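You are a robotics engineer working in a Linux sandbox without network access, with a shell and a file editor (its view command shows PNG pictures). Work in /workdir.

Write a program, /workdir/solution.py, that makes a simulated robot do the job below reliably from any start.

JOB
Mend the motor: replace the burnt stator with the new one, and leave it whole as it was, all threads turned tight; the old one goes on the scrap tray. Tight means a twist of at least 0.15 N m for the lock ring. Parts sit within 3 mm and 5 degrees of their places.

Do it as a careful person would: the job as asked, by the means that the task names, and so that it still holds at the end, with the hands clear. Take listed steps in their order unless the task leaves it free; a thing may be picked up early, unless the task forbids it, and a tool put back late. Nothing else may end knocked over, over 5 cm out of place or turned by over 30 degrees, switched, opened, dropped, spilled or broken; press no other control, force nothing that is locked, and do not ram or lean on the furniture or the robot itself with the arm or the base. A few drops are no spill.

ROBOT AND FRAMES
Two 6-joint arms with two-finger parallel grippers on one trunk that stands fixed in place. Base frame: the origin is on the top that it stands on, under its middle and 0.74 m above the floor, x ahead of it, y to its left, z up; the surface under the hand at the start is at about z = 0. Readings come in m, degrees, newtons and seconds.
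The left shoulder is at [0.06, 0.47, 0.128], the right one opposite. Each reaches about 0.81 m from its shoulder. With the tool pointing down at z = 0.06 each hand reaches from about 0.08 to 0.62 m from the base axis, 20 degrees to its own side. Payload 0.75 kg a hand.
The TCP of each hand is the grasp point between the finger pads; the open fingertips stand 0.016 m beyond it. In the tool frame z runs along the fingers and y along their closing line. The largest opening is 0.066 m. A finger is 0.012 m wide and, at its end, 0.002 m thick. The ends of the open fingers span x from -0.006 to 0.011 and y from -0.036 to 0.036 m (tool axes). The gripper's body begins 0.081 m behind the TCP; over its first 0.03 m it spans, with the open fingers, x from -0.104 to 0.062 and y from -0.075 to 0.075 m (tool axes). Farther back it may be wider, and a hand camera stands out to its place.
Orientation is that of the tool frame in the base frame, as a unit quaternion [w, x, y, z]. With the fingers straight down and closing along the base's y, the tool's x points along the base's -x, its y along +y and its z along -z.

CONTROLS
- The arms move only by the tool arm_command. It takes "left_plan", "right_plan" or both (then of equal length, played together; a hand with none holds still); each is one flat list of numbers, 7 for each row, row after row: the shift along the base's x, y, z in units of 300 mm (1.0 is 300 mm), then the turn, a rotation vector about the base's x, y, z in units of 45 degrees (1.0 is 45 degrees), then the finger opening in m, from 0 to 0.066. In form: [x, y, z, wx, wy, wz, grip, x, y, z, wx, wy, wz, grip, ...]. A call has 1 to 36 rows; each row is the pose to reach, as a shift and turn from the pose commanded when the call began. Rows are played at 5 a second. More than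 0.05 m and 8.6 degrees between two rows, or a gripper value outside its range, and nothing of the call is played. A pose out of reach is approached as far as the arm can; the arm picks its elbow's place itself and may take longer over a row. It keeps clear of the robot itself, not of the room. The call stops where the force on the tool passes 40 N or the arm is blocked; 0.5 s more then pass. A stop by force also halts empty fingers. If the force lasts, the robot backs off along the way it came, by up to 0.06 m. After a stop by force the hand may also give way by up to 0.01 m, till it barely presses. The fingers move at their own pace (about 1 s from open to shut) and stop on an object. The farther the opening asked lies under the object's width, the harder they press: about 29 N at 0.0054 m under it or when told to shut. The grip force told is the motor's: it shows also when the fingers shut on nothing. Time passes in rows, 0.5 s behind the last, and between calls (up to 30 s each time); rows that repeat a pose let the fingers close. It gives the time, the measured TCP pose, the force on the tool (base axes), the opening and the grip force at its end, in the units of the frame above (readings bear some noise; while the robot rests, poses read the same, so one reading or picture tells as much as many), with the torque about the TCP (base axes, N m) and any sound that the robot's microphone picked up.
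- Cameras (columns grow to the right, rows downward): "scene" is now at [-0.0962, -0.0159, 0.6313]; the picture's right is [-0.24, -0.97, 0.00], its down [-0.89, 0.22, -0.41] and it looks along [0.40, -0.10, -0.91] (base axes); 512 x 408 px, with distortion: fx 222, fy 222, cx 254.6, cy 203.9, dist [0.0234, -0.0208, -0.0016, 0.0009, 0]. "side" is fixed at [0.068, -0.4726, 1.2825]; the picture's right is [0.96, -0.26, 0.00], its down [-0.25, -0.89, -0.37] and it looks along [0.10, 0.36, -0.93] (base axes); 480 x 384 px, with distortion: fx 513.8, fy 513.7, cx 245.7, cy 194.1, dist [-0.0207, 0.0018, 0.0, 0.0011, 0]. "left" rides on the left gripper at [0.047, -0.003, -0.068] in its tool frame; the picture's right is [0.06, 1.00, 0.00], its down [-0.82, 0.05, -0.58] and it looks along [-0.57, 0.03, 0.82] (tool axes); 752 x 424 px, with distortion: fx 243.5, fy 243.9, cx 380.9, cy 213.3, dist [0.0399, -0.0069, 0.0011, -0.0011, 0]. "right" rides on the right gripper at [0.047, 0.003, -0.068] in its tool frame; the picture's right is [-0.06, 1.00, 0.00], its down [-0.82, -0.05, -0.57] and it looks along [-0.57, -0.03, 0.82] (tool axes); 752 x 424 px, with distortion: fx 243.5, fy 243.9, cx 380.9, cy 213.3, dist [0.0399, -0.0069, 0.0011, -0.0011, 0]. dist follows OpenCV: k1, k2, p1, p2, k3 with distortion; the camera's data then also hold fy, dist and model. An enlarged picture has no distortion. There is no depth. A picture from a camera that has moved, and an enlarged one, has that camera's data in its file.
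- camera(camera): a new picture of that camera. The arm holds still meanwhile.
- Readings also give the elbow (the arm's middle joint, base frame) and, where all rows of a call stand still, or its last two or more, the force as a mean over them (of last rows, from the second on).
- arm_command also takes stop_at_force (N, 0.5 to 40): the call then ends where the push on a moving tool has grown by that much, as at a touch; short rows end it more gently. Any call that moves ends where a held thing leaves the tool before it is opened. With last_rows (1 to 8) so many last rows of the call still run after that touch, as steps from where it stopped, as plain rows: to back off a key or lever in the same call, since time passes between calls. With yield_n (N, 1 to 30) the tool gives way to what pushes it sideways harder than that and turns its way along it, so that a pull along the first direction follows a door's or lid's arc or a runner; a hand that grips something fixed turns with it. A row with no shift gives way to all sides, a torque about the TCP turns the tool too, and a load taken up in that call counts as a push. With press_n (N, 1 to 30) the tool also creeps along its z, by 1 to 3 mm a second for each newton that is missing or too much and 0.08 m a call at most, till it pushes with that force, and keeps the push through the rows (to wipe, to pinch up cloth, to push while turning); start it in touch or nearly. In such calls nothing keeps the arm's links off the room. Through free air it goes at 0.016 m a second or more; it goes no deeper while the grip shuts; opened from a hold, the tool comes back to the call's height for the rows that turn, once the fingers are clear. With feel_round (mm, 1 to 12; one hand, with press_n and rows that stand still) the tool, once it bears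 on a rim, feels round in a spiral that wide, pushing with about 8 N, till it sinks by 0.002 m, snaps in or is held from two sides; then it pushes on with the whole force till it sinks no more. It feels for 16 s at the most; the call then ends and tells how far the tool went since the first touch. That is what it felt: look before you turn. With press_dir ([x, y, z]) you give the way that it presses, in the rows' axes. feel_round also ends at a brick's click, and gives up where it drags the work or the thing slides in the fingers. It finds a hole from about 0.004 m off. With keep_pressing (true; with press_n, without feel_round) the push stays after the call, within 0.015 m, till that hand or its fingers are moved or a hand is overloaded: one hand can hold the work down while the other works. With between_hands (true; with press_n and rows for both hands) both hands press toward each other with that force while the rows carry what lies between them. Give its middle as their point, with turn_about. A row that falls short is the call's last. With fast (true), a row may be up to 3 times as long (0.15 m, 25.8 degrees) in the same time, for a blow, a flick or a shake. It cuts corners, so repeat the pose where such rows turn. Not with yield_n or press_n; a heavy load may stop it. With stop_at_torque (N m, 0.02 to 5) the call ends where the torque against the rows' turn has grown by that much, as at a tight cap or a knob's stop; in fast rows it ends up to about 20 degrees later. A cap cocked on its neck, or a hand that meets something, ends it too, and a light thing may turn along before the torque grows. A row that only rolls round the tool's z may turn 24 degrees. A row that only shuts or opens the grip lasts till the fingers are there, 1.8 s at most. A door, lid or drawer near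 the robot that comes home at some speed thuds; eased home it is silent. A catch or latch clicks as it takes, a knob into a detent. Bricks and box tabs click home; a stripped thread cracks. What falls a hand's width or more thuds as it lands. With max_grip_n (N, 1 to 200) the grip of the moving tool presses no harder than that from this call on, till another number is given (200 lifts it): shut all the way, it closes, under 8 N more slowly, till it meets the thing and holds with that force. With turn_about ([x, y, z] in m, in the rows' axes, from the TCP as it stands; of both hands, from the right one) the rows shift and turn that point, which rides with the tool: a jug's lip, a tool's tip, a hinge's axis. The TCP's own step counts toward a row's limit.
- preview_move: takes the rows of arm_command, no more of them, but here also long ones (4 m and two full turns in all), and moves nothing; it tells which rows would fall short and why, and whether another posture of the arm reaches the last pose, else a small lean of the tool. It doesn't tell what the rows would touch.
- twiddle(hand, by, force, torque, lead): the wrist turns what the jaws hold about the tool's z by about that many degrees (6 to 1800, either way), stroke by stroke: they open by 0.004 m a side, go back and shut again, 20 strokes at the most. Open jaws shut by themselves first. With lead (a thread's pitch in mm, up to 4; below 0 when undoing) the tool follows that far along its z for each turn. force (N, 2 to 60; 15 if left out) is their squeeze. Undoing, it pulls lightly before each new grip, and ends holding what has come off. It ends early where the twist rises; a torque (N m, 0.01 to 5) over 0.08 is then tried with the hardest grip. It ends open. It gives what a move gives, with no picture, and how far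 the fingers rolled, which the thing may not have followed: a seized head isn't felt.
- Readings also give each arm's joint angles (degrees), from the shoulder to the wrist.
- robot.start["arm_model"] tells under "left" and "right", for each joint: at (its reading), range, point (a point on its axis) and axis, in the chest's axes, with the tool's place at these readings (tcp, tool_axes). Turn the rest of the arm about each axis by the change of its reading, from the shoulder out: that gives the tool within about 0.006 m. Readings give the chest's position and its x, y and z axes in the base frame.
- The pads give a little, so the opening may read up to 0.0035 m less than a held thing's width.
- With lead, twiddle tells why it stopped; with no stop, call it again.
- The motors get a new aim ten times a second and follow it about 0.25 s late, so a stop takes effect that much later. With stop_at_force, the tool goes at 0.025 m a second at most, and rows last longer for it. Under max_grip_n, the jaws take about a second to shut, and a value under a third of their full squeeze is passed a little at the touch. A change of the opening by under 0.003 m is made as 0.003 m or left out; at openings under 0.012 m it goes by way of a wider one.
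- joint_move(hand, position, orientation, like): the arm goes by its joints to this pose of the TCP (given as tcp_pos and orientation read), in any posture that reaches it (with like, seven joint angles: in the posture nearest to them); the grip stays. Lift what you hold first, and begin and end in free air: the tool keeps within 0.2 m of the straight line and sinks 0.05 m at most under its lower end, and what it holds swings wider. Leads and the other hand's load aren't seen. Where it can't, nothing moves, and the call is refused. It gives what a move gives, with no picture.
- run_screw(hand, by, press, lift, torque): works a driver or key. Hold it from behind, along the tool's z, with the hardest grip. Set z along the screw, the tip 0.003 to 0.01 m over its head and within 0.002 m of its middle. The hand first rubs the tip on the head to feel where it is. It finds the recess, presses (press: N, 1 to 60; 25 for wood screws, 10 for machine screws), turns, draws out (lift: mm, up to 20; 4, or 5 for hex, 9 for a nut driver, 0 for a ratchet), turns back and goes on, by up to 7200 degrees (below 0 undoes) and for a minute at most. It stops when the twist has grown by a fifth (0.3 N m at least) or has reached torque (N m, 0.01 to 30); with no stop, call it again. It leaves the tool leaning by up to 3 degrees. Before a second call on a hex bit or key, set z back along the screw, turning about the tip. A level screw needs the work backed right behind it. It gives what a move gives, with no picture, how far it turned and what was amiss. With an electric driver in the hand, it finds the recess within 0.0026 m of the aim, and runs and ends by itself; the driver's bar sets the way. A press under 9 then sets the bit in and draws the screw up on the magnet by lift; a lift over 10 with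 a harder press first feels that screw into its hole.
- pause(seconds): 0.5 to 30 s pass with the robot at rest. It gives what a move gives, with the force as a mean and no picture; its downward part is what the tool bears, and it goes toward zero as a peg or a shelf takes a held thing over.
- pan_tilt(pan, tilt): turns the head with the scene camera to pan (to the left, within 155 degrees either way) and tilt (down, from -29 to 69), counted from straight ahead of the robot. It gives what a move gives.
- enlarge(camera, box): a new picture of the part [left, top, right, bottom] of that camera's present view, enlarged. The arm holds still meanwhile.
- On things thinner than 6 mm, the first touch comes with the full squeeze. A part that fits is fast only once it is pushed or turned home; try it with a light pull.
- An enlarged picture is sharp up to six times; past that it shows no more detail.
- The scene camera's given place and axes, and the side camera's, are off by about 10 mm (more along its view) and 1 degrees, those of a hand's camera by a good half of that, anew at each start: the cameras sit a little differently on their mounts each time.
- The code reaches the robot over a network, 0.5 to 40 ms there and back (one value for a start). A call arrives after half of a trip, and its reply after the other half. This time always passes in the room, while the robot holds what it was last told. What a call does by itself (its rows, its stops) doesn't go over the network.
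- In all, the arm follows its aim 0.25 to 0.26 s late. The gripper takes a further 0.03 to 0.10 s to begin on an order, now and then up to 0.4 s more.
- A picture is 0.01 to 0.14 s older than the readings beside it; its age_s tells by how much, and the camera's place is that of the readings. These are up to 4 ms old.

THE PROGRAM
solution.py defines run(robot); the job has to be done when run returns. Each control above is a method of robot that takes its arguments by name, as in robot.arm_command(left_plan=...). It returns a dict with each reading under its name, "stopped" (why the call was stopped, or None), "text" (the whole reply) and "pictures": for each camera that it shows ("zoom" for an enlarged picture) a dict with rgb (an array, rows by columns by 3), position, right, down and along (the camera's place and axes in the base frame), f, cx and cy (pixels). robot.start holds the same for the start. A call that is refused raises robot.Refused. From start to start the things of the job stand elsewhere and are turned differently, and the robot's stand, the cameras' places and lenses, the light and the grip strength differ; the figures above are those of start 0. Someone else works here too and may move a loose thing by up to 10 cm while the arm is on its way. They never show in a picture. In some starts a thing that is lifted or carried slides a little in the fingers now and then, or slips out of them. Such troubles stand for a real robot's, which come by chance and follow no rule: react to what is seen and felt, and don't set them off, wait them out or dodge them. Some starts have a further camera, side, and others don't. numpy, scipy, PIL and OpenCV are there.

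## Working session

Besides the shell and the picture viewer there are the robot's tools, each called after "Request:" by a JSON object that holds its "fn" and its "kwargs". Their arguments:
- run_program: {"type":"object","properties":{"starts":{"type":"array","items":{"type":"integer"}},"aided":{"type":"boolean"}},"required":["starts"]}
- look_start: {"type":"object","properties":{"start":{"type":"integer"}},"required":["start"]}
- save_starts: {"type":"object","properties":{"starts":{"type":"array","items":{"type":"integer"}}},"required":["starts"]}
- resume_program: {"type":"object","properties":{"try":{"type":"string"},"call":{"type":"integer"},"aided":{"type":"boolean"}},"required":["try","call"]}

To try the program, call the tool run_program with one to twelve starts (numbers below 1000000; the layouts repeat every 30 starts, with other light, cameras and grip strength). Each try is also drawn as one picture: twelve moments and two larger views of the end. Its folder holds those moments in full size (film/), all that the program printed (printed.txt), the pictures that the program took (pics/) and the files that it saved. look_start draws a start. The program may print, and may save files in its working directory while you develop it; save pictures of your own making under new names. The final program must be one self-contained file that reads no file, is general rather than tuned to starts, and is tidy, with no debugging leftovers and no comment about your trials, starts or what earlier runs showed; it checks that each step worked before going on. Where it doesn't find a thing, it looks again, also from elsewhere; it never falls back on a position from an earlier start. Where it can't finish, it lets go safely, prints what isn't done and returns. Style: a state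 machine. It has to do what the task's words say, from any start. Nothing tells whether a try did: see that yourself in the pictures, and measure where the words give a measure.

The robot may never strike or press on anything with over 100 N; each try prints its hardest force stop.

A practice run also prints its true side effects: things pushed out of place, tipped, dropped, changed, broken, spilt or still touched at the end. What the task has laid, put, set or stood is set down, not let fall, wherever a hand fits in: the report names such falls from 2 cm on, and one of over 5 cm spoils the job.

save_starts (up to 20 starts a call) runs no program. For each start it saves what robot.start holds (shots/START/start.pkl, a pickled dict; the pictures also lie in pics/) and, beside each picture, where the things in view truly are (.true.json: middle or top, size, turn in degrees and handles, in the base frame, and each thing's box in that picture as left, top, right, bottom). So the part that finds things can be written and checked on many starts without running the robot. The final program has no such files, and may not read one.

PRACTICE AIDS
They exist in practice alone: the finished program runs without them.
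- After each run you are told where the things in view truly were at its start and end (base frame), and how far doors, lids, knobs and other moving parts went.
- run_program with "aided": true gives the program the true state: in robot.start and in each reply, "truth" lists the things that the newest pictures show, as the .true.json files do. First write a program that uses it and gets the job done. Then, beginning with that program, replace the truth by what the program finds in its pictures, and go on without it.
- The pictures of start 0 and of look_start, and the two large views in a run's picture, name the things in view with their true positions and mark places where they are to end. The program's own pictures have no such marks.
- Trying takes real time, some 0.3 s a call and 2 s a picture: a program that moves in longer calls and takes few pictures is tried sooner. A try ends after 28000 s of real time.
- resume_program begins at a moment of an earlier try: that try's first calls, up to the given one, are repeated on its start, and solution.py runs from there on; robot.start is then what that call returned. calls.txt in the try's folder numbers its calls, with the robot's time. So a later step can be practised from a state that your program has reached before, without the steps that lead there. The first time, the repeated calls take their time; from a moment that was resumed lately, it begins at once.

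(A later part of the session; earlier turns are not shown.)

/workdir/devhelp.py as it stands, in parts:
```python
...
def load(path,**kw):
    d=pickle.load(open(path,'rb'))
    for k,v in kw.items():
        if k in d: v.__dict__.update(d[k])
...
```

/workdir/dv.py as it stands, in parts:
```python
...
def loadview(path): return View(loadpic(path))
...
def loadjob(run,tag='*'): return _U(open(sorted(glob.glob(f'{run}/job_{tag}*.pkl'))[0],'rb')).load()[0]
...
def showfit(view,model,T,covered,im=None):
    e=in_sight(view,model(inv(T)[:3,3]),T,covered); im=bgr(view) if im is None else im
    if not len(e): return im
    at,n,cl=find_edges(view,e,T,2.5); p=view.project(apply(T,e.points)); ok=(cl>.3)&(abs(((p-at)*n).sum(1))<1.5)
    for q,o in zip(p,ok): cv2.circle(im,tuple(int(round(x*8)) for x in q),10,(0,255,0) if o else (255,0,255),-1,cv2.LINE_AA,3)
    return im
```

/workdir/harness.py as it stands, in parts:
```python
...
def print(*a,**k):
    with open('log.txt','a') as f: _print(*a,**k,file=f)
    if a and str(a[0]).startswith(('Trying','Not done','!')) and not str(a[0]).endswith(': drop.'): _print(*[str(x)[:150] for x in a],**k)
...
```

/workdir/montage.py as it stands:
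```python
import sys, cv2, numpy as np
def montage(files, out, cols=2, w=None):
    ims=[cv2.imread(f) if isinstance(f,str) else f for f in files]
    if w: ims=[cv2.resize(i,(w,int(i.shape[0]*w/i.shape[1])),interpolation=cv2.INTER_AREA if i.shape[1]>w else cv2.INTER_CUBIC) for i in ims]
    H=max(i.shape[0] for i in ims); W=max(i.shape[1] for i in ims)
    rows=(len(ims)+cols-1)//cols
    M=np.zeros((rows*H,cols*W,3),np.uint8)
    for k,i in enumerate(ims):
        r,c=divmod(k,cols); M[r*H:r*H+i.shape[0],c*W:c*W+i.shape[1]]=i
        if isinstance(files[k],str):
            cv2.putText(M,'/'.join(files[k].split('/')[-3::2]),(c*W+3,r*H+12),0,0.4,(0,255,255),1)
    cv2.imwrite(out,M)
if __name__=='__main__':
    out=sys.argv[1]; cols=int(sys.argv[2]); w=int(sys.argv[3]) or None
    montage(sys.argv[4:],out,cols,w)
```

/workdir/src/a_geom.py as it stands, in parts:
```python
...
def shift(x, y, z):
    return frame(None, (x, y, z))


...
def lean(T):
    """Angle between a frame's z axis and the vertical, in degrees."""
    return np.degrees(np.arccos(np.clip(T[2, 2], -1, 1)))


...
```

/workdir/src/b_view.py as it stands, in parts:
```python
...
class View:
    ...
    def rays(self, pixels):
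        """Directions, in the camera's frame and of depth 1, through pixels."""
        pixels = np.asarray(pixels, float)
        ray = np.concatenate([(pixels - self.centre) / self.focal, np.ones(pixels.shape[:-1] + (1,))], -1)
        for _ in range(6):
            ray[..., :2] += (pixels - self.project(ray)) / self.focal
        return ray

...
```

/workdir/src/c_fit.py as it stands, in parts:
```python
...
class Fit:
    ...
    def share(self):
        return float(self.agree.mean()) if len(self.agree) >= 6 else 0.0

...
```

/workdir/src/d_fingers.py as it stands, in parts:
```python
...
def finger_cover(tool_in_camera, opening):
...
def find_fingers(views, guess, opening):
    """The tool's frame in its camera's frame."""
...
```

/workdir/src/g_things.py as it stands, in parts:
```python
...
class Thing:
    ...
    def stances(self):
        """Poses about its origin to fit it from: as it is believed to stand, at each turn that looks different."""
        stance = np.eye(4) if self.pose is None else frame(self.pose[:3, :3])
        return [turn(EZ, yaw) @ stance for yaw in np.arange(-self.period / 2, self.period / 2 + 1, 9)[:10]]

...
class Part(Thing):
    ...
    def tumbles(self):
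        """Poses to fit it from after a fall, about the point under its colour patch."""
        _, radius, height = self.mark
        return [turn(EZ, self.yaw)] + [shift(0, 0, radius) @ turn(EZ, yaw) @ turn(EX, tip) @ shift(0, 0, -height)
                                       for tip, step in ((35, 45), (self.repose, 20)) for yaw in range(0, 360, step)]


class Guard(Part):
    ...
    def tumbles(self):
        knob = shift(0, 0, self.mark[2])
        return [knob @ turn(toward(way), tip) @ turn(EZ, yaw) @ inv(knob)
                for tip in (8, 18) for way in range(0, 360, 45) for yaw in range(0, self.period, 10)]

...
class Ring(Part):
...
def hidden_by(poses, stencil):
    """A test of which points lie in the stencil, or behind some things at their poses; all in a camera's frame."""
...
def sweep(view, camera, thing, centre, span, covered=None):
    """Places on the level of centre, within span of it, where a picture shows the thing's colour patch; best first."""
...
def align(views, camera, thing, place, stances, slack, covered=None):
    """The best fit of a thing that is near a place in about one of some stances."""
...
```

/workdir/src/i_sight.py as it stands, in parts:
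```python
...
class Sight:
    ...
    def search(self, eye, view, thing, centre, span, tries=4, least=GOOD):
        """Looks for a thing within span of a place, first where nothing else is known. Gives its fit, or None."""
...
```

View /workdir/v/b.png

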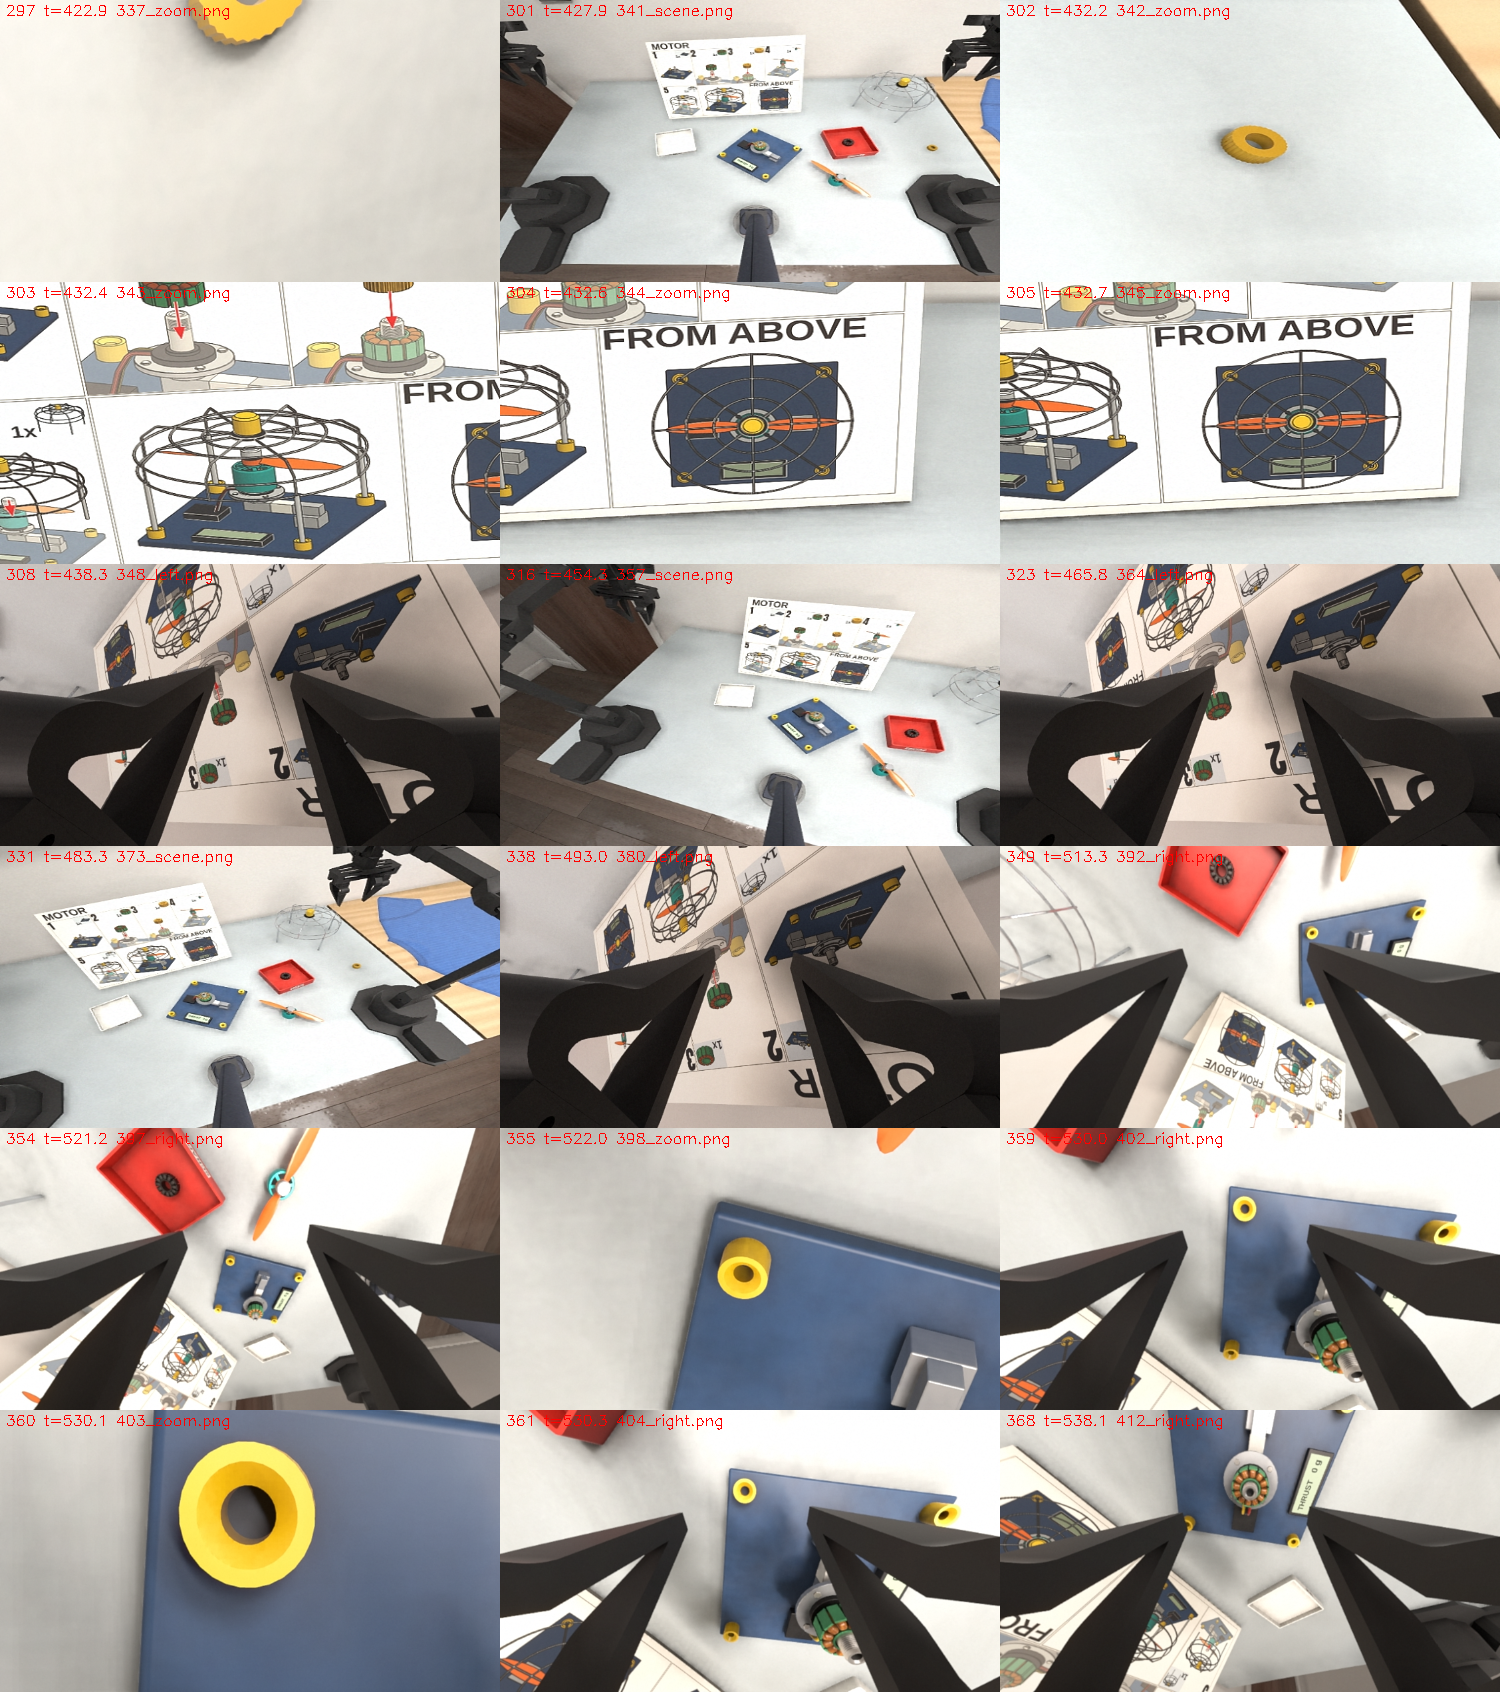

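View /workdir/v/a.png

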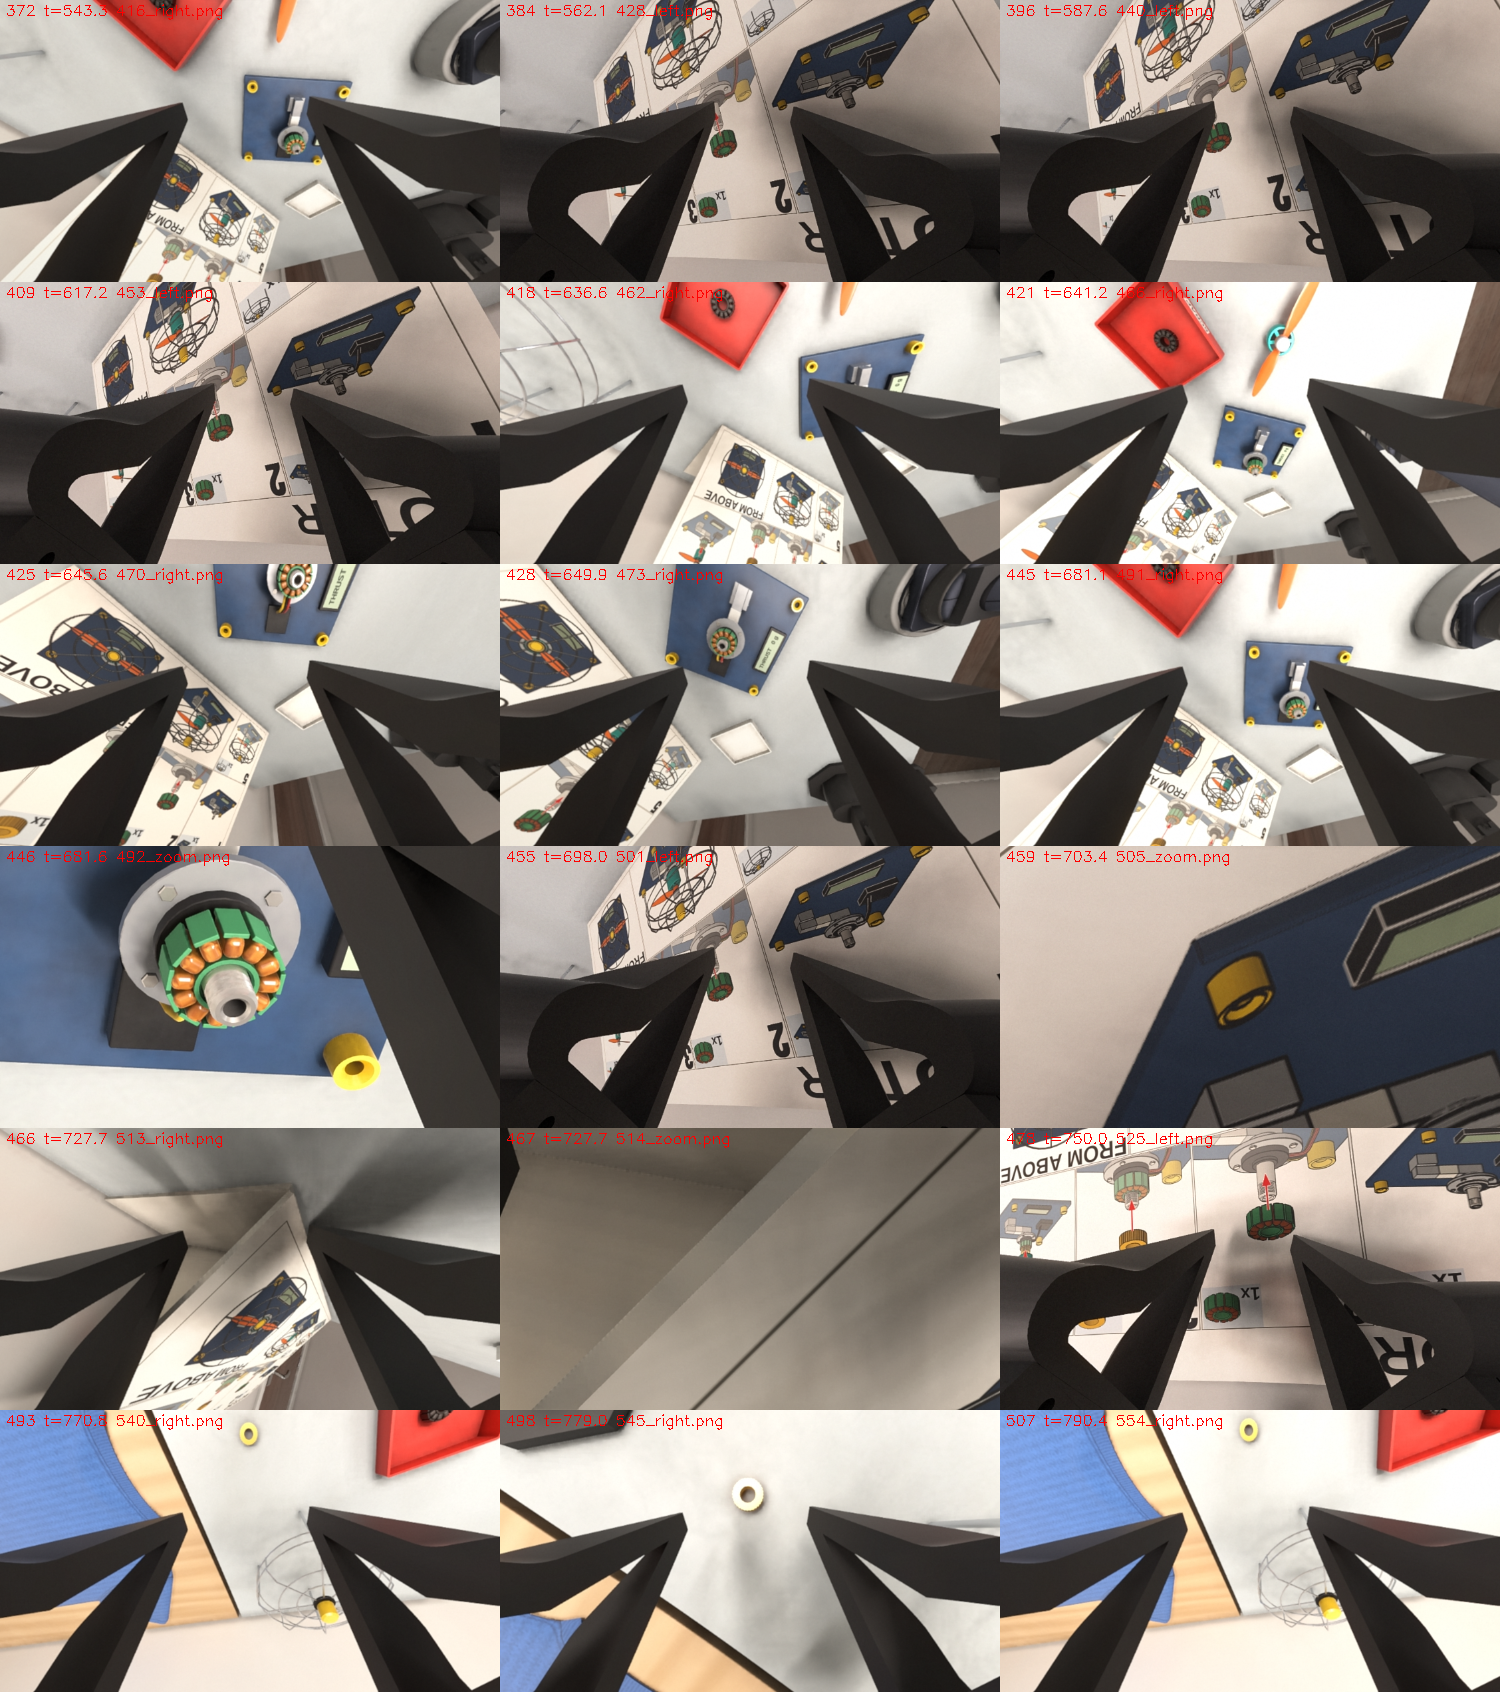

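```bash
cd /workdir && sed -n '/^459 /,/^480 /p' runs/078_start9001/calls.txt; head -3 runs/078_start9001/calls.txt; ls runs/078_start9001/pics | awk -F_ '$1>=505 && $1<=526' | tr '\n' ' '; for n in 505_zoom 513_right 525_left; do python3 -c "
import json;d=json.load(open('runs/078_start9001/pics/$n.json'));print(d['position'],d['along'])"; done; cat harness.py
```

```text
459 703.4 s enlarge
460 706.3 s arm_command
461 707.8 s arm_command
462 713.2 s arm_command
463 720.4 s arm_command
464 726.7 s arm_command
465 727.7 s arm_command
466 727.7 s camera
467 727.7 s enlarge
468 728.0 s camera
469 729.8 s pause
470 730.7 s arm_command
471 732.1 s arm_command
472 733.1 s arm_command
473 734.8 s arm_command
474 740.0 s arm_command
475 745.1 s arm_command
476 749.0 s arm_command
477 749.9 s arm_command
478 750.0 s camera
479 750.6 s enlarge
480 752.6 s enlarge
1 5.1 s arm_command
2 7.7 s arm_command
3 7.7 s camera
505_zoom.json 505_zoom.png 513_right.json 513_right.png 514_zoom.json 514_zoom.png 515_right.json 515_right.png 525_left.json 525_left.png 526_zoom.json 526_zoom.png [0.4599, 0.206, 0.2607] [0.6994, -0.4442, -0.5599]
[0.479, 0.0205, 0.0465] [0.4969, 0.8434, -0.2045]
[0.5388, 0.3432, 0.2632] [0.8073, -0.1994, -0.5554]


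# ================= development harness
import pickle, io, time, glob, os, traceback
np.set_printoptions(precision=4, suppress=True, linewidth=200)
_print=print
def print(*a,**k):
    with open('log.txt','a') as f: _print(*a,**k,file=f)
    if a and str(a[0]).startswith(('Trying','Not done','!')) and not str(a[0]).endswith(': drop.'): _print(*[str(x)[:150] for x in a],**k)
H=dict(robot=None,calls=0,truth={},fits=[])
class Counting:
    def __init__(s,robot): s.r=robot; s.start=robot.start; s.Refused=robot.Refused
    def __getattr__(s,name):
        def f(**kw):
            H['calls']+=1; r=getattr(s.r,name)(**kw)
            if isinstance(r.get('truth'),list):
                for t in r['truth']:
                    if 'centre' in t: H['truth'][t['name']]=t
            if 'time' in r: H['t']=r['time']
            for l in r.get('text','').split('\n'):
                if l.startswith(('heard','stopped')) or 'out of reach' in l: print(f"      [{H['calls']}] {l[:200]} {r.get('heard')!r}")
            return r
        return f
class Pk(pickle.Pickler):
    def persistent_id(s,o):
        if o is H['robot']: return 'robot'
        if isinstance(o,type) and globals().get(o.__name__) is o: return o.__name__
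class Unpk(pickle.Unpickler):
    def persistent_load(s,p): return H['robot'] if p=='robot' else globals()[p]
def keep(job,tag):
    tr=job.trouble; job.trouble=None
    Pk(open(f"job_{H['calls']}_{tag}.pkl",'wb')).dump((job,tr and (str(tr),getattr(tr,'thing',None)))); job.trouble=tr
def mm(v): return (np.asarray(v)*1000).round(1)
def brief(a):
    T=a.pose(); s=f"{a.name[0]} tip={mm(a.tip())} roll={a.roll(T):.0f} lean={np.degrees(rotvec(turn(EZ,-yaw_of(T))@T@inv(DOWN)))[:2].round(1)} F={a.force} w={a.opening}"
    if a.held: s+=f' part={mm(a.held.place)} lean {lean(a.held.pose):.1f} yaw {a.held.yaw:.1f}'
    return s
def spy(cls,name,after,before=None):
    orig=getattr(cls,name)
    def f(*a,**k):
        pre=before(*a,**k) if before else None
        H['fits']=[] if cls is Sight and (name!='hold' or len(a)<3) else H['fits']
        r=orig(*a,**k); s=after(pre,r,*a,**k)
        if s: print(f"  [{H['calls']}] {name}: {s}")
        return r
    setattr(cls,name,f)
_refine=refine
def refine(views,model,*a,**k):
    f=_refine(views,model,*a,**k); H['fits'].append(f); f.of=type(getattr(model,'__self__',None)).__name__; H['views']=views; return f
def shares(): return f"{max([f.share() for f in H['fits'][-3:]],default=0):.2f}/{len(H['fits'])} shown {H['fits'][-1].shown if H['fits'] else 0:.2f}"
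REC=[]
def rec(tag,eye,thing,pre):
    if H.get('record') and 'views' in H:
        REC.append(dict(tag=tag,call=H['calls'],hand=eye.name,thing=type(thing).__name__,pre=pre,pose=thing.pose,cam=eye.camera(),tic=getattr(eye,'tool_in_camera',None),opening=getattr(eye,'opening',0),
            room={type(t).__name__:t.pose for t in H['job'].room.things()}))
        pickle.dump(REC,open('rec.pkl','wb'))
def ty():
    T=H['truth']; r=H['job'].room
    return f" <true {wrap(T['new stator']['yaw']-T['thrust stand']['yaw'],30):.0f} bel {wrap(r.new.yaw-r.stand.yaw,30):.0f}>" if 'new stator' in T and 'thrust stand' in T and r.new.pose is not None and H['job'].step.name in('FIT_STATOR','TIGHTEN') else ''
def th(t): return f'{t.name} '+('-' if t.pose is None else f'{mm(t.place)} yaw {t.yaw:.1f}')+ty()
def cp(t): return None if t.pose is None else t.pose.copy()
def mv(p,t): return '' if p is None else f'moved {mm(t.place-p[:3,3])}'
spy(Sight,'search',lambda p,r,s,eye,v,t,*a,**k:(rec('search',eye,t,p),f'{eye.name} {bool(r)} {shares()} {th(t)} {mv(p,t)}')[1],lambda s,eye,v,t,*a,**k:cp(t))
spy(Sight,'locate',lambda p,r,s,a,t,*x:(rec('locate',a,t,p),f'{r} {shares()} {th(t)} {mv(p,t)}')[1],lambda s,a,t,*x:cp(t))
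spy(Sight,'fingers',lambda p,r,s,a:f'{a.name} {r.share():.2f} {mm(difference(r.pose,p)[:3])}',lambda s,a:a.tool_in_camera)
spy(Sight,'stand',lambda p,r,s,a,*x:(rec('stand',a,s.room.stand,p),f"{[f for f in H['fits'] if f.of=='Stand'][-1].share():.2f}/{len(H['fits'])} corr {mm(difference(a.pose(),p)[:3])} {np.degrees(difference(a.pose(),p)[3:]).round(1)} {th(s.room.stand)}")[1],lambda s,a,*x:a.pose())
spy(Sight,'hold',lambda p,r,s,a,*x:None if x and len(x[0])<2 and H['fits'][-1].share()>.7 else (rec('hold',a,a.held,p),f"{H['fits'][-1].share():.2f} {mm(difference(a.hold,p)[:3])} {np.degrees(difference(a.hold,p)[3:]).round(1)} {brief(a)}")[1],lambda s,a,*x:a.hold)
spy(Worker,'fly',lambda p,r,s,a,g:f'miss {mm(a.miss(g)[:3])} '+brief(a))
spy(Worker,'grip',lambda p,r,s,a,part,g:f'{g.side:.0f} tilt {g.tilt} w {g.width} hold {mm(apply(a.hold,part.grip*EZ)-TIP)} '+brief(a))
spy(Worker,'release',lambda p,r,s,a,h:p,lambda s,a,h:brief(a))
def trace(a): H['trace'].append(f"{a.held.place[2]*1000:.1f}:{a.force[2]:.0f}" if a.held else '')
_play=Arm.play
def play(a,*x,**k):
    r=_play(a,*x,**k)
    if H.get('mode')=='feel' and a.held: H['trace'].append(f"{a.held.place[2]*1000:.1f}:{a.force[2]:.0f}")
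    if H.get('mode')=='settle': H['trace'].append(f"\n       miss {mm(a.miss(*H['target'])[:3])} lag {np.degrees(a.aim-a.joints).round(2)} moved {np.degrees(a.joints-a.before).round(2)} slack {np.degrees(a.slack).round(2)} F={a.force}")
    if H.get('mode')=='enter' and a.held: e=mm(a.held.place-H['job'].room.stand.place-a.held.entry*EZ); H['trace'].append(f"({e[0]},{e[1]},{e[2]}){a.force[2]:.0f}")
    return r
Arm.play=play
def begin(m):
    def f(*a,**k): H['mode']=m; H['trace']=[]
    return f
def end(p,r,*a,**k): H['mode']=None; return f'{r} '+' '.join(H['trace'])
def bs(a,target,point=TIP,**k): H['mode']='settle'; H['target']=(target,point); H['trace']=[f'miss {mm(a.miss(target,point)[:3])}']
def es(p,r,a,*x,**k):
    H['mode']=None; m=a.miss(*H['target'])
    return None if r or np.linalg.norm(m[:3])<(H.get('settle') or .003) else ' '.join(H['trace'])
spy(Arm,'settle',es,bs)
spy(Arm,'feel',end,begin('feel')); spy(Worker,'enter',end,begin('enter'))
_twist=Worker.twist
def twist(s,a,start,angles,l):
    r=_twist(s,a,start,angles,l); print(f"{angles[-1]:.0f}:{a.torque[2]:.2f}/{r*1000:.1f}",end=' '); return r
Worker.twist=twist
def run(robot):
    R=H['robot']=Counting(robot); H['record']=True
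    if RESUME:
        job,tr=Unpk(open(glob.glob(f'/workdir/runs/{RESUME[0]}/job_{RESUME[1]}_*.pkl')[0],'rb')).load(); H['calls']=RESUME[1]
        for a in job.arms: a.snapped=False; a.__dict__.setdefault('span',a.held.width if a.held else 0)
        for p in job.room.parts: p.__dict__.setdefault('missed',[])
        for a in job.arms: a.chain.range[0]=np.radians([-SWING,SWING]); a.chain.range[2,0]=np.radians(STRETCH)
        if tr: job.trouble=Lost(tr[1]) if tr[1] else Trouble(tr[0])
    else: job=Job(R)
    H['job']=job; t0=time.time()
    if 'custom' in globals(): return custom(job)
    while job.state is not State.END and job.state.name!=STOP and job.attempts<MAXTRY and H['calls']<2500:
        print(f"== {job.state.name} call {H['calls']} t={H.get('t')} real {time.time()-t0:.0f}s cpu {time.process_time():.0f}s"); job.advance(); keep(job,job.state.name)
    print(f"!== {job.state.name} call {H['calls']} t={H.get('t')} real {time.time()-t0:.0f}s cpu {time.process_time():.0f}s")
    for t in job.room.things(): print('  believed',th(t))
if hasattr(Sight,'perched'): spy(Sight,'perched',lambda p,r,s,a,t,*x:(rec('perched',a,t,p),f'{r} {shares()} {th(t)} lean {lean(t.pose):.0f}')[1],lambda s,a,t,*x:cp(t))
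```

```bash
cd /workdir && grep -h "search: \(left\|right\) True" runs/0[5-7]*/log.txt | python3 -c "
import sys,re,collections
d=collections.defaultdict(list)
for l in sys.stdin:
    m=re.search(r'True ([\d.]+)/\S+ shown ([\d.]+) (.*?) \[\s*(\S+)\s+(\S+)\s+(\S+)\s*\]',l)
    if m: d[m[3]].append((float(m[6]),float(m[1]),float(m[4]),float(m[5])))
for k,v in d.items():
    v.sort(); print(k,len(v),'low',v[:6],'high',v[-6:]); print('   least shares',sorted(x[1] for x in v)[:15])
"
```

```text
rotor 79 low [(-3.6, 0.7, 148.4, -246.9), (-3.3, 0.84, 302.7, -374.3), (-3.1, 0.88, 376.9, 538.5), (-2.7, 0.96, 160.2, 206.2), (-2.6, 0.86, 302.9, -374.4), (-2.6, 0.87, 340.3, -454.2)] high [(8.5, 0.6, 301.7, -375.1), (8.9, 0.84, 297.5, 193.7), (9.4, 0.17, 188.5, -177.3), (11.7, 0.91, 372.3, 538.2), (18.9, 0.87, 109.5, -195.3), (24.8, 0.85, 381.1, -198.8)]
   least shares [0.17, 0.19, 0.19, 0.37, 0.37, 0.42, 0.6, 0.63, 0.69, 0.7, 0.7, 0.72, 0.73, 0.77, 0.78]
scrap tray 55 low [(0.0, 0.85, 295.6, -261.4), (-0.0, 0.87, 284.5, -323.0), (-0.0, 0.87, 297.2, -307.7), (0.0, 0.88, 259.2, -282.7), (-0.0, 0.89, 292.8, -333.4), (-0.0, 0.89, 296.7, -310.6)] high [(-0.0, 1.0, 226.0, -205.1), (-0.0, 1.0, 231.0, -334.3), (0.0, 1.0, 279.6, -205.7), (0.0, 1.0, 365.9, -334.4), (-0.0, 1.0, 372.7, -239.9), (-0.0, 1.0, 443.6, -318.2)]
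   least shares [0.85, 0.87, 0.87, 0.88, 0.89, 0.89, 0.89, 0.9, 0.91, 0.91, 0.92, 0.92, 0.93, 0.93, 0.93]
new stator 55 low [(3.8, 0.82, 255.7, 221.6), (3.8, 0.94, 300.9, 251.1), (4.4, 0.75, 273.4, 242.1), (4.4, 0.9, 262.7, 280.3), (4.5, 0.92, 228.2, 262.3), (4.6, 0.89, 285.7, 288.9)] high [(7.7, 0.81, 289.5, 214.3), (7.7, 0.92, 320.6, 297.4), (7.8, 0.86, 220.7, 232.4), (8.1, 0.84, 220.9, 232.5), (8.3, 0.48, 256.2, 279.2), (8.7, 0.81, 223.1, 223.2)]
   least shares [0.18, 0.41, 0.48, 0.54, 0.67, 0.75, 0.75, 0.76, 0.78, 0.78, 0.79, 0.79, 0.8, 0.81, 0.81]
lock ring 73 low [(-2.4, 0.98, 294.7, 521.0), (-2.3, 0.93, 226.7, -260.1), (-2.3, 0.98, 320.0, -484.2), (-2.3, 1.0, 320.2, -500.6), (-2.2, 0.97, 319.8, -485.5), (-1.4, 0.97, 294.4, 422.7)] high [(1.8, 1.0, 452.1, 84.5), (2.6, 0.98, 307.4, 553.2), (2.8, 0.98, 356.3, 243.9), (7.7, 0.75, 204.5, -282.1), (10.0, 0.96, 277.5, -323.4), (26.3, 0.8, 319.0, 5.7)]
   least shares [0.75, 0.76, 0.8, 0.81, 0.84, 0.87, 0.87, 0.88, 0.89, 0.89, 0.89, 0.91, 0.91, 0.91, 0.93]
wire guard 60 low [(-4.2, 0.82, 426.5, 448.1), (-4.1, 0.87, 482.8, -467.5), (-3.2, 0.78, 500.6, 445.1), (-3.0, 0.8, 441.8, 432.0), (-3.0, 0.81, 500.3, 445.7), (-3.0, 0.82, 477.2, 427.0)] high [(2.7, 0.91, 443.0, -488.1), (2.8, 0.81, 421.6, 424.0), (3.2, 0.85, 499.0, -467.4), (3.4, 0.23, 495.8, -415.1), (3.6, 0.85, 517.9, 491.4), (3.7, 0.84, 494.3, -419.9)]
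   least shares [0.21, 0.22, 0.23, 0.78, 0.79, 0.8, 0.8, 0.8, 0.8, 0.8, 0.8, 0.81, 0.81, 0.81, 0.81]
thrust stand 2 low [(0.0, 0.84, 282.2, 2.3), (0.0, 0.86, 281.8, 1.5)] high [(0.0, 0.84, 282.2, 2.3), (0.0, 0.86, 281.8, 1.5)]
   least shares [0.84, 0.86]
burnt stator 4 low [(0.9, 0.83, 313.5, -227.5), (7.1, 0.46, 267.2, 19.5), (8.9, 0.81, -39.9, 2.5), (27.0, 0.81, 162.0, -146.0)] high [(0.9, 0.83, 313.5, -227.5), (7.1, 0.46, 267.2, 19.5), (8.9, 0.81, -39.9, 2.5), (27.0, 0.81, 162.0, -146.0)]
   least shares [0.46, 0.81, 0.81, 0.83]
```

```bash
cd /workdir && cat > t_x.py <<'EOF'
from dv import *
run='runs/078_start9001/pics/'
job=loadjob('runs/077_start6036','185'); tic=job.right.tool_in_camera
v=loadview(run+'319_right.png'); z=loadview(run+'321_zoom.png')
fit=find_fingers([v],tic,0.0656); tic=fit.pose; print('fingers',fit.share())
cam=v.pose; ring=Ring(); ring.pose=shift(.31,-.53,0)
hid=hidden_by({},finger_cover(tic,0.0656))
pl=sweep(v,cam,ring,ring.place,(.13,.13),hid); print(pl[:5])
ims=[]
for place in pl[1:2]:
    for name,st,sl in (('stand',ring.stances(),[0.02, 0.02, 0.01, 1.5, 1.5, 10]),('tumble',ring.tumbles(),[0.02, 0.02, 0.02, 15, 15, 15])):
        f=align([v,z],cam,ring,place,st,sl,hid); P=cam@f.pose
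        print(name,f.share(),f.shown,P[:3,3],lean(P),len(f.agree))
        ims.append(showfit(z,ring.model,f.pose,hid))
cv2.imwrite('v/a.png',np.hstack(ims))
EOF
python3 t_x.py
```

```text
fingers 0.8333333333333334
[[ 0.316 -0.544  0.   ]]Traceback (most recent call last):
  File "/workdir/t_x.py", line 15, in <module>
    cv2.imwrite('v/a.png',np.hstack(ims))
                          ~~~~~~~~~^^^^^
    return _nx.concatenate(arrs, 1, dtype=dtype, casting=casting)
           ~~~~~~~~~~~~~~~^^^^^^^^^^^^^^^^^^^^^^^^^^^^^^^^^^^^^^^
ValueError: need at least one array to concatenate
```

View /workdir/v/a.png

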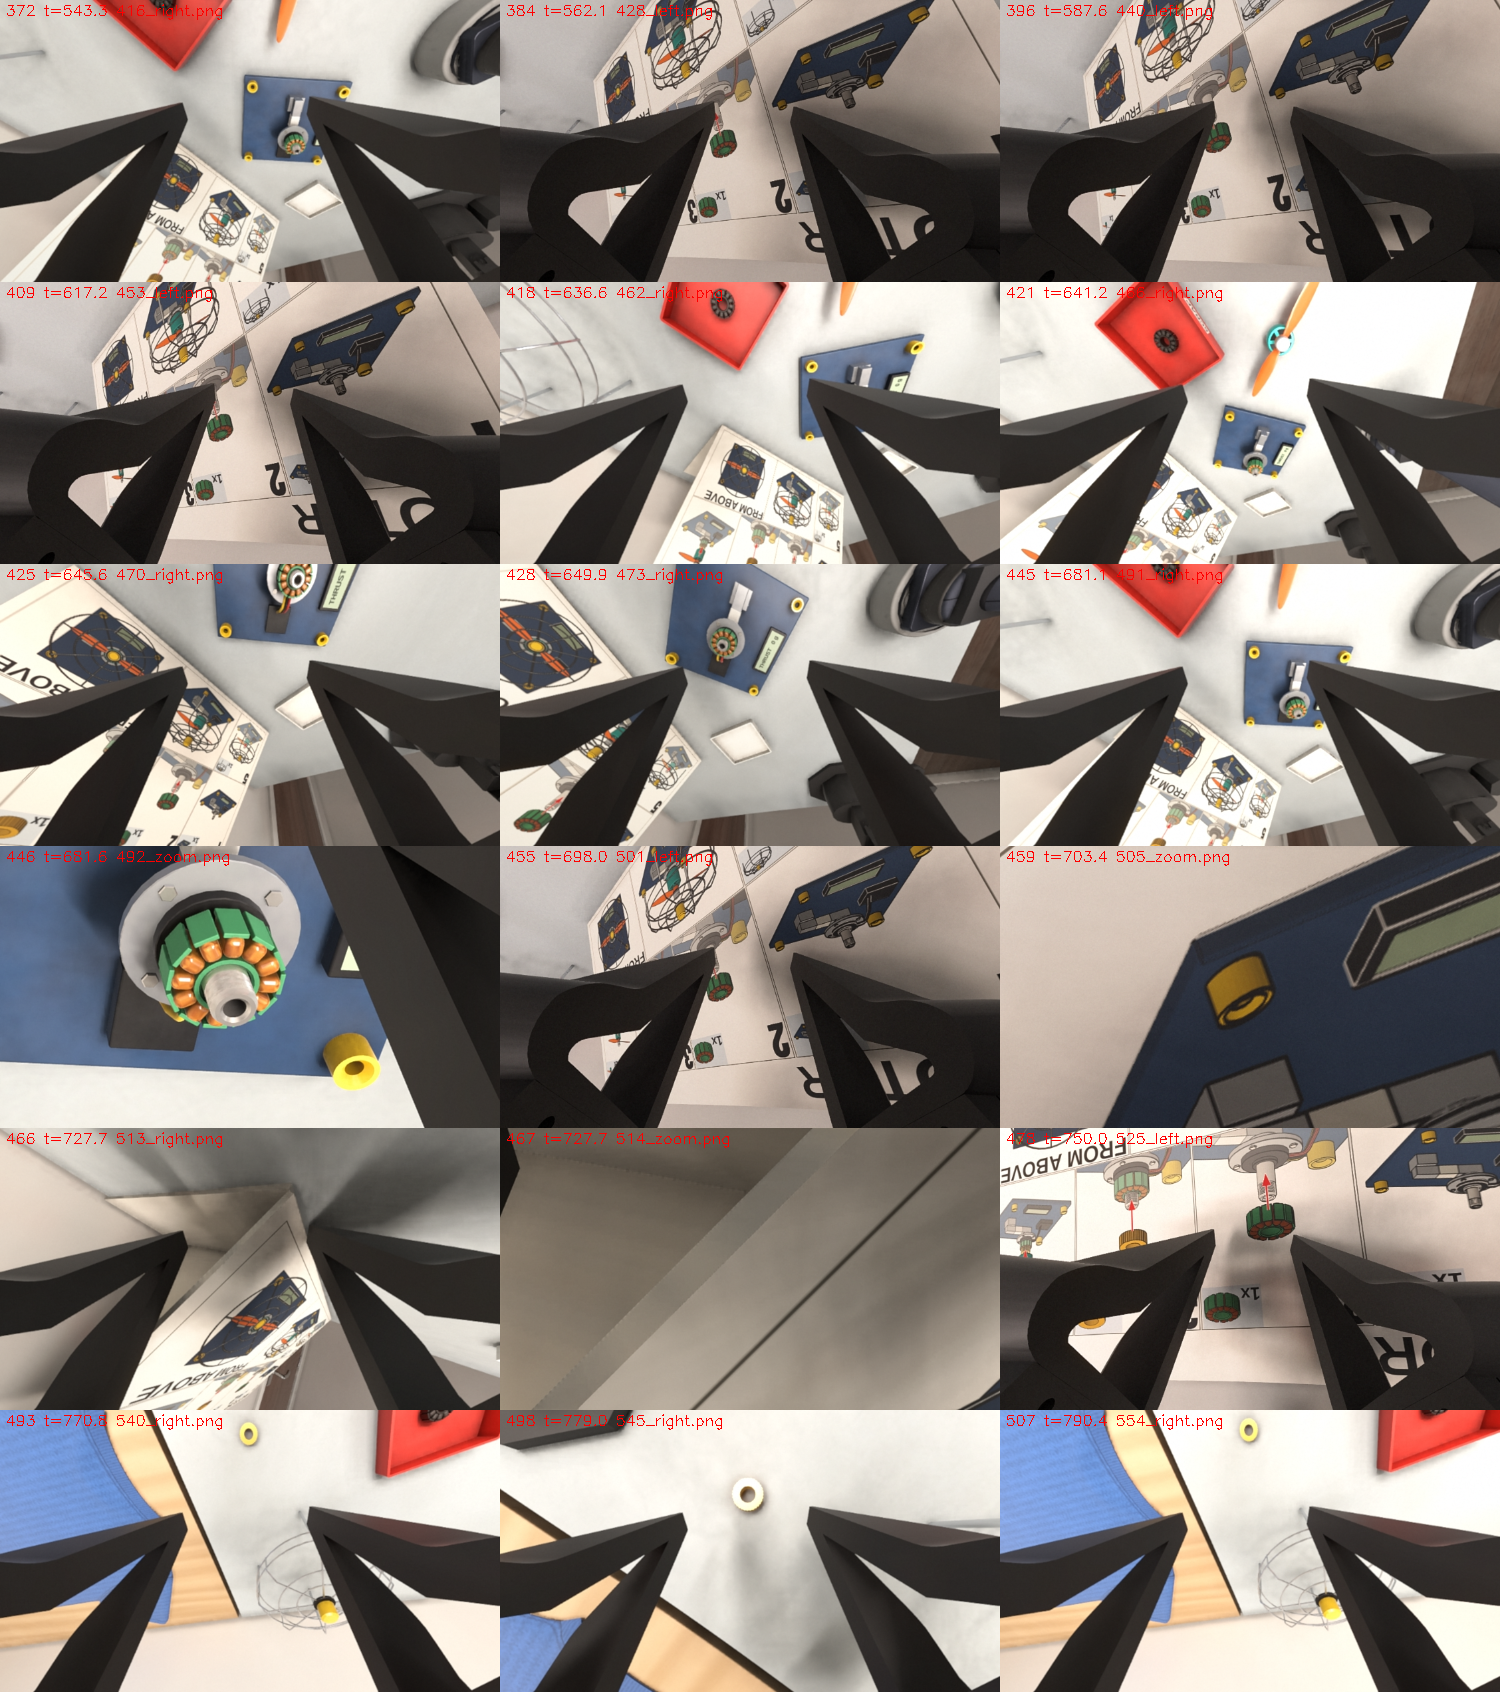

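```bash
cd /workdir && cat > t_x.py <<'EOF'
from dv import *
run='runs/078_start9001/pics/'
job=loadjob('runs/077_start6036','185'); tic=job.right.tool_in_camera
v=loadview(run+'319_right.png'); z=loadview(run+'321_zoom.png')
fit=find_fingers([v],tic,0.0656); tic=fit.pose; print('fingers',fit.share())
cam=v.pose; ring=Ring(); ring.pose=shift(.31,-.53,0)
hid=hidden_by({},finger_cover(tic,0.0656))
ray=cam[:3,:3]@z.rays(np.array([376.,212.])); p0=cam[:3,3]+ray*(0.006-cam[2,3])/ray[2]; p0[2]=0; print(p0)
ims=[]
for d in ([0,0,0],[.002,0,0],[0,.002,0]):
    place=p0+d
    for name,st,sl in (('stand',ring.stances(),[0.02, 0.02, 0.01, 1.5, 1.5, 10]),('tumble',ring.tumbles(),[0.02, 0.02, 0.02, 15, 15, 15])):
        f=align([v,z],cam,ring,place,st,sl,hid); P=cam@f.pose
        print(name,f.share(),f.shown,P[:3,3],lean(P),len(f.agree))
        ims.append(cv2.resize(showfit(z,ring.model,f.pose,hid),(500,282)))
cv2.imwrite('v/c.png',np.vstack([np.hstack(ims[0::2]),np.hstack(ims[1::2])]))
EOF
python3 t_x.py
```

```text
fingers 0.8333333333333334
[ 0.2948 -0.6116  0.    ]
stand 0.10344827586206896 0.6444444444444445 [ 0.3018 -0.6167  0.0031] 0.017673437885506394 116
tumble 0.7714285714285715 0.7954545454545454 [ 0.3019 -0.6268 -0.0145] 122.5370398451709 140
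stand 0.10344827586206896 0.6444444444444445 [ 0.302  -0.6176  0.0015] 0.023984093849145984 116
tumble 0.726027397260274 0.8488372093023255 [ 0.3043 -0.6161 -0.0138] 56.51566910059952 146
stand 0.10377358490566038 0.5888888888888889 [ 0.3003 -0.6162  0.0038] 0.07926762790532445 106
tumble 0.7466666666666667 0.8522727272727273 [ 0.304  -0.6164 -0.0142] 56.21016164636857 150
```

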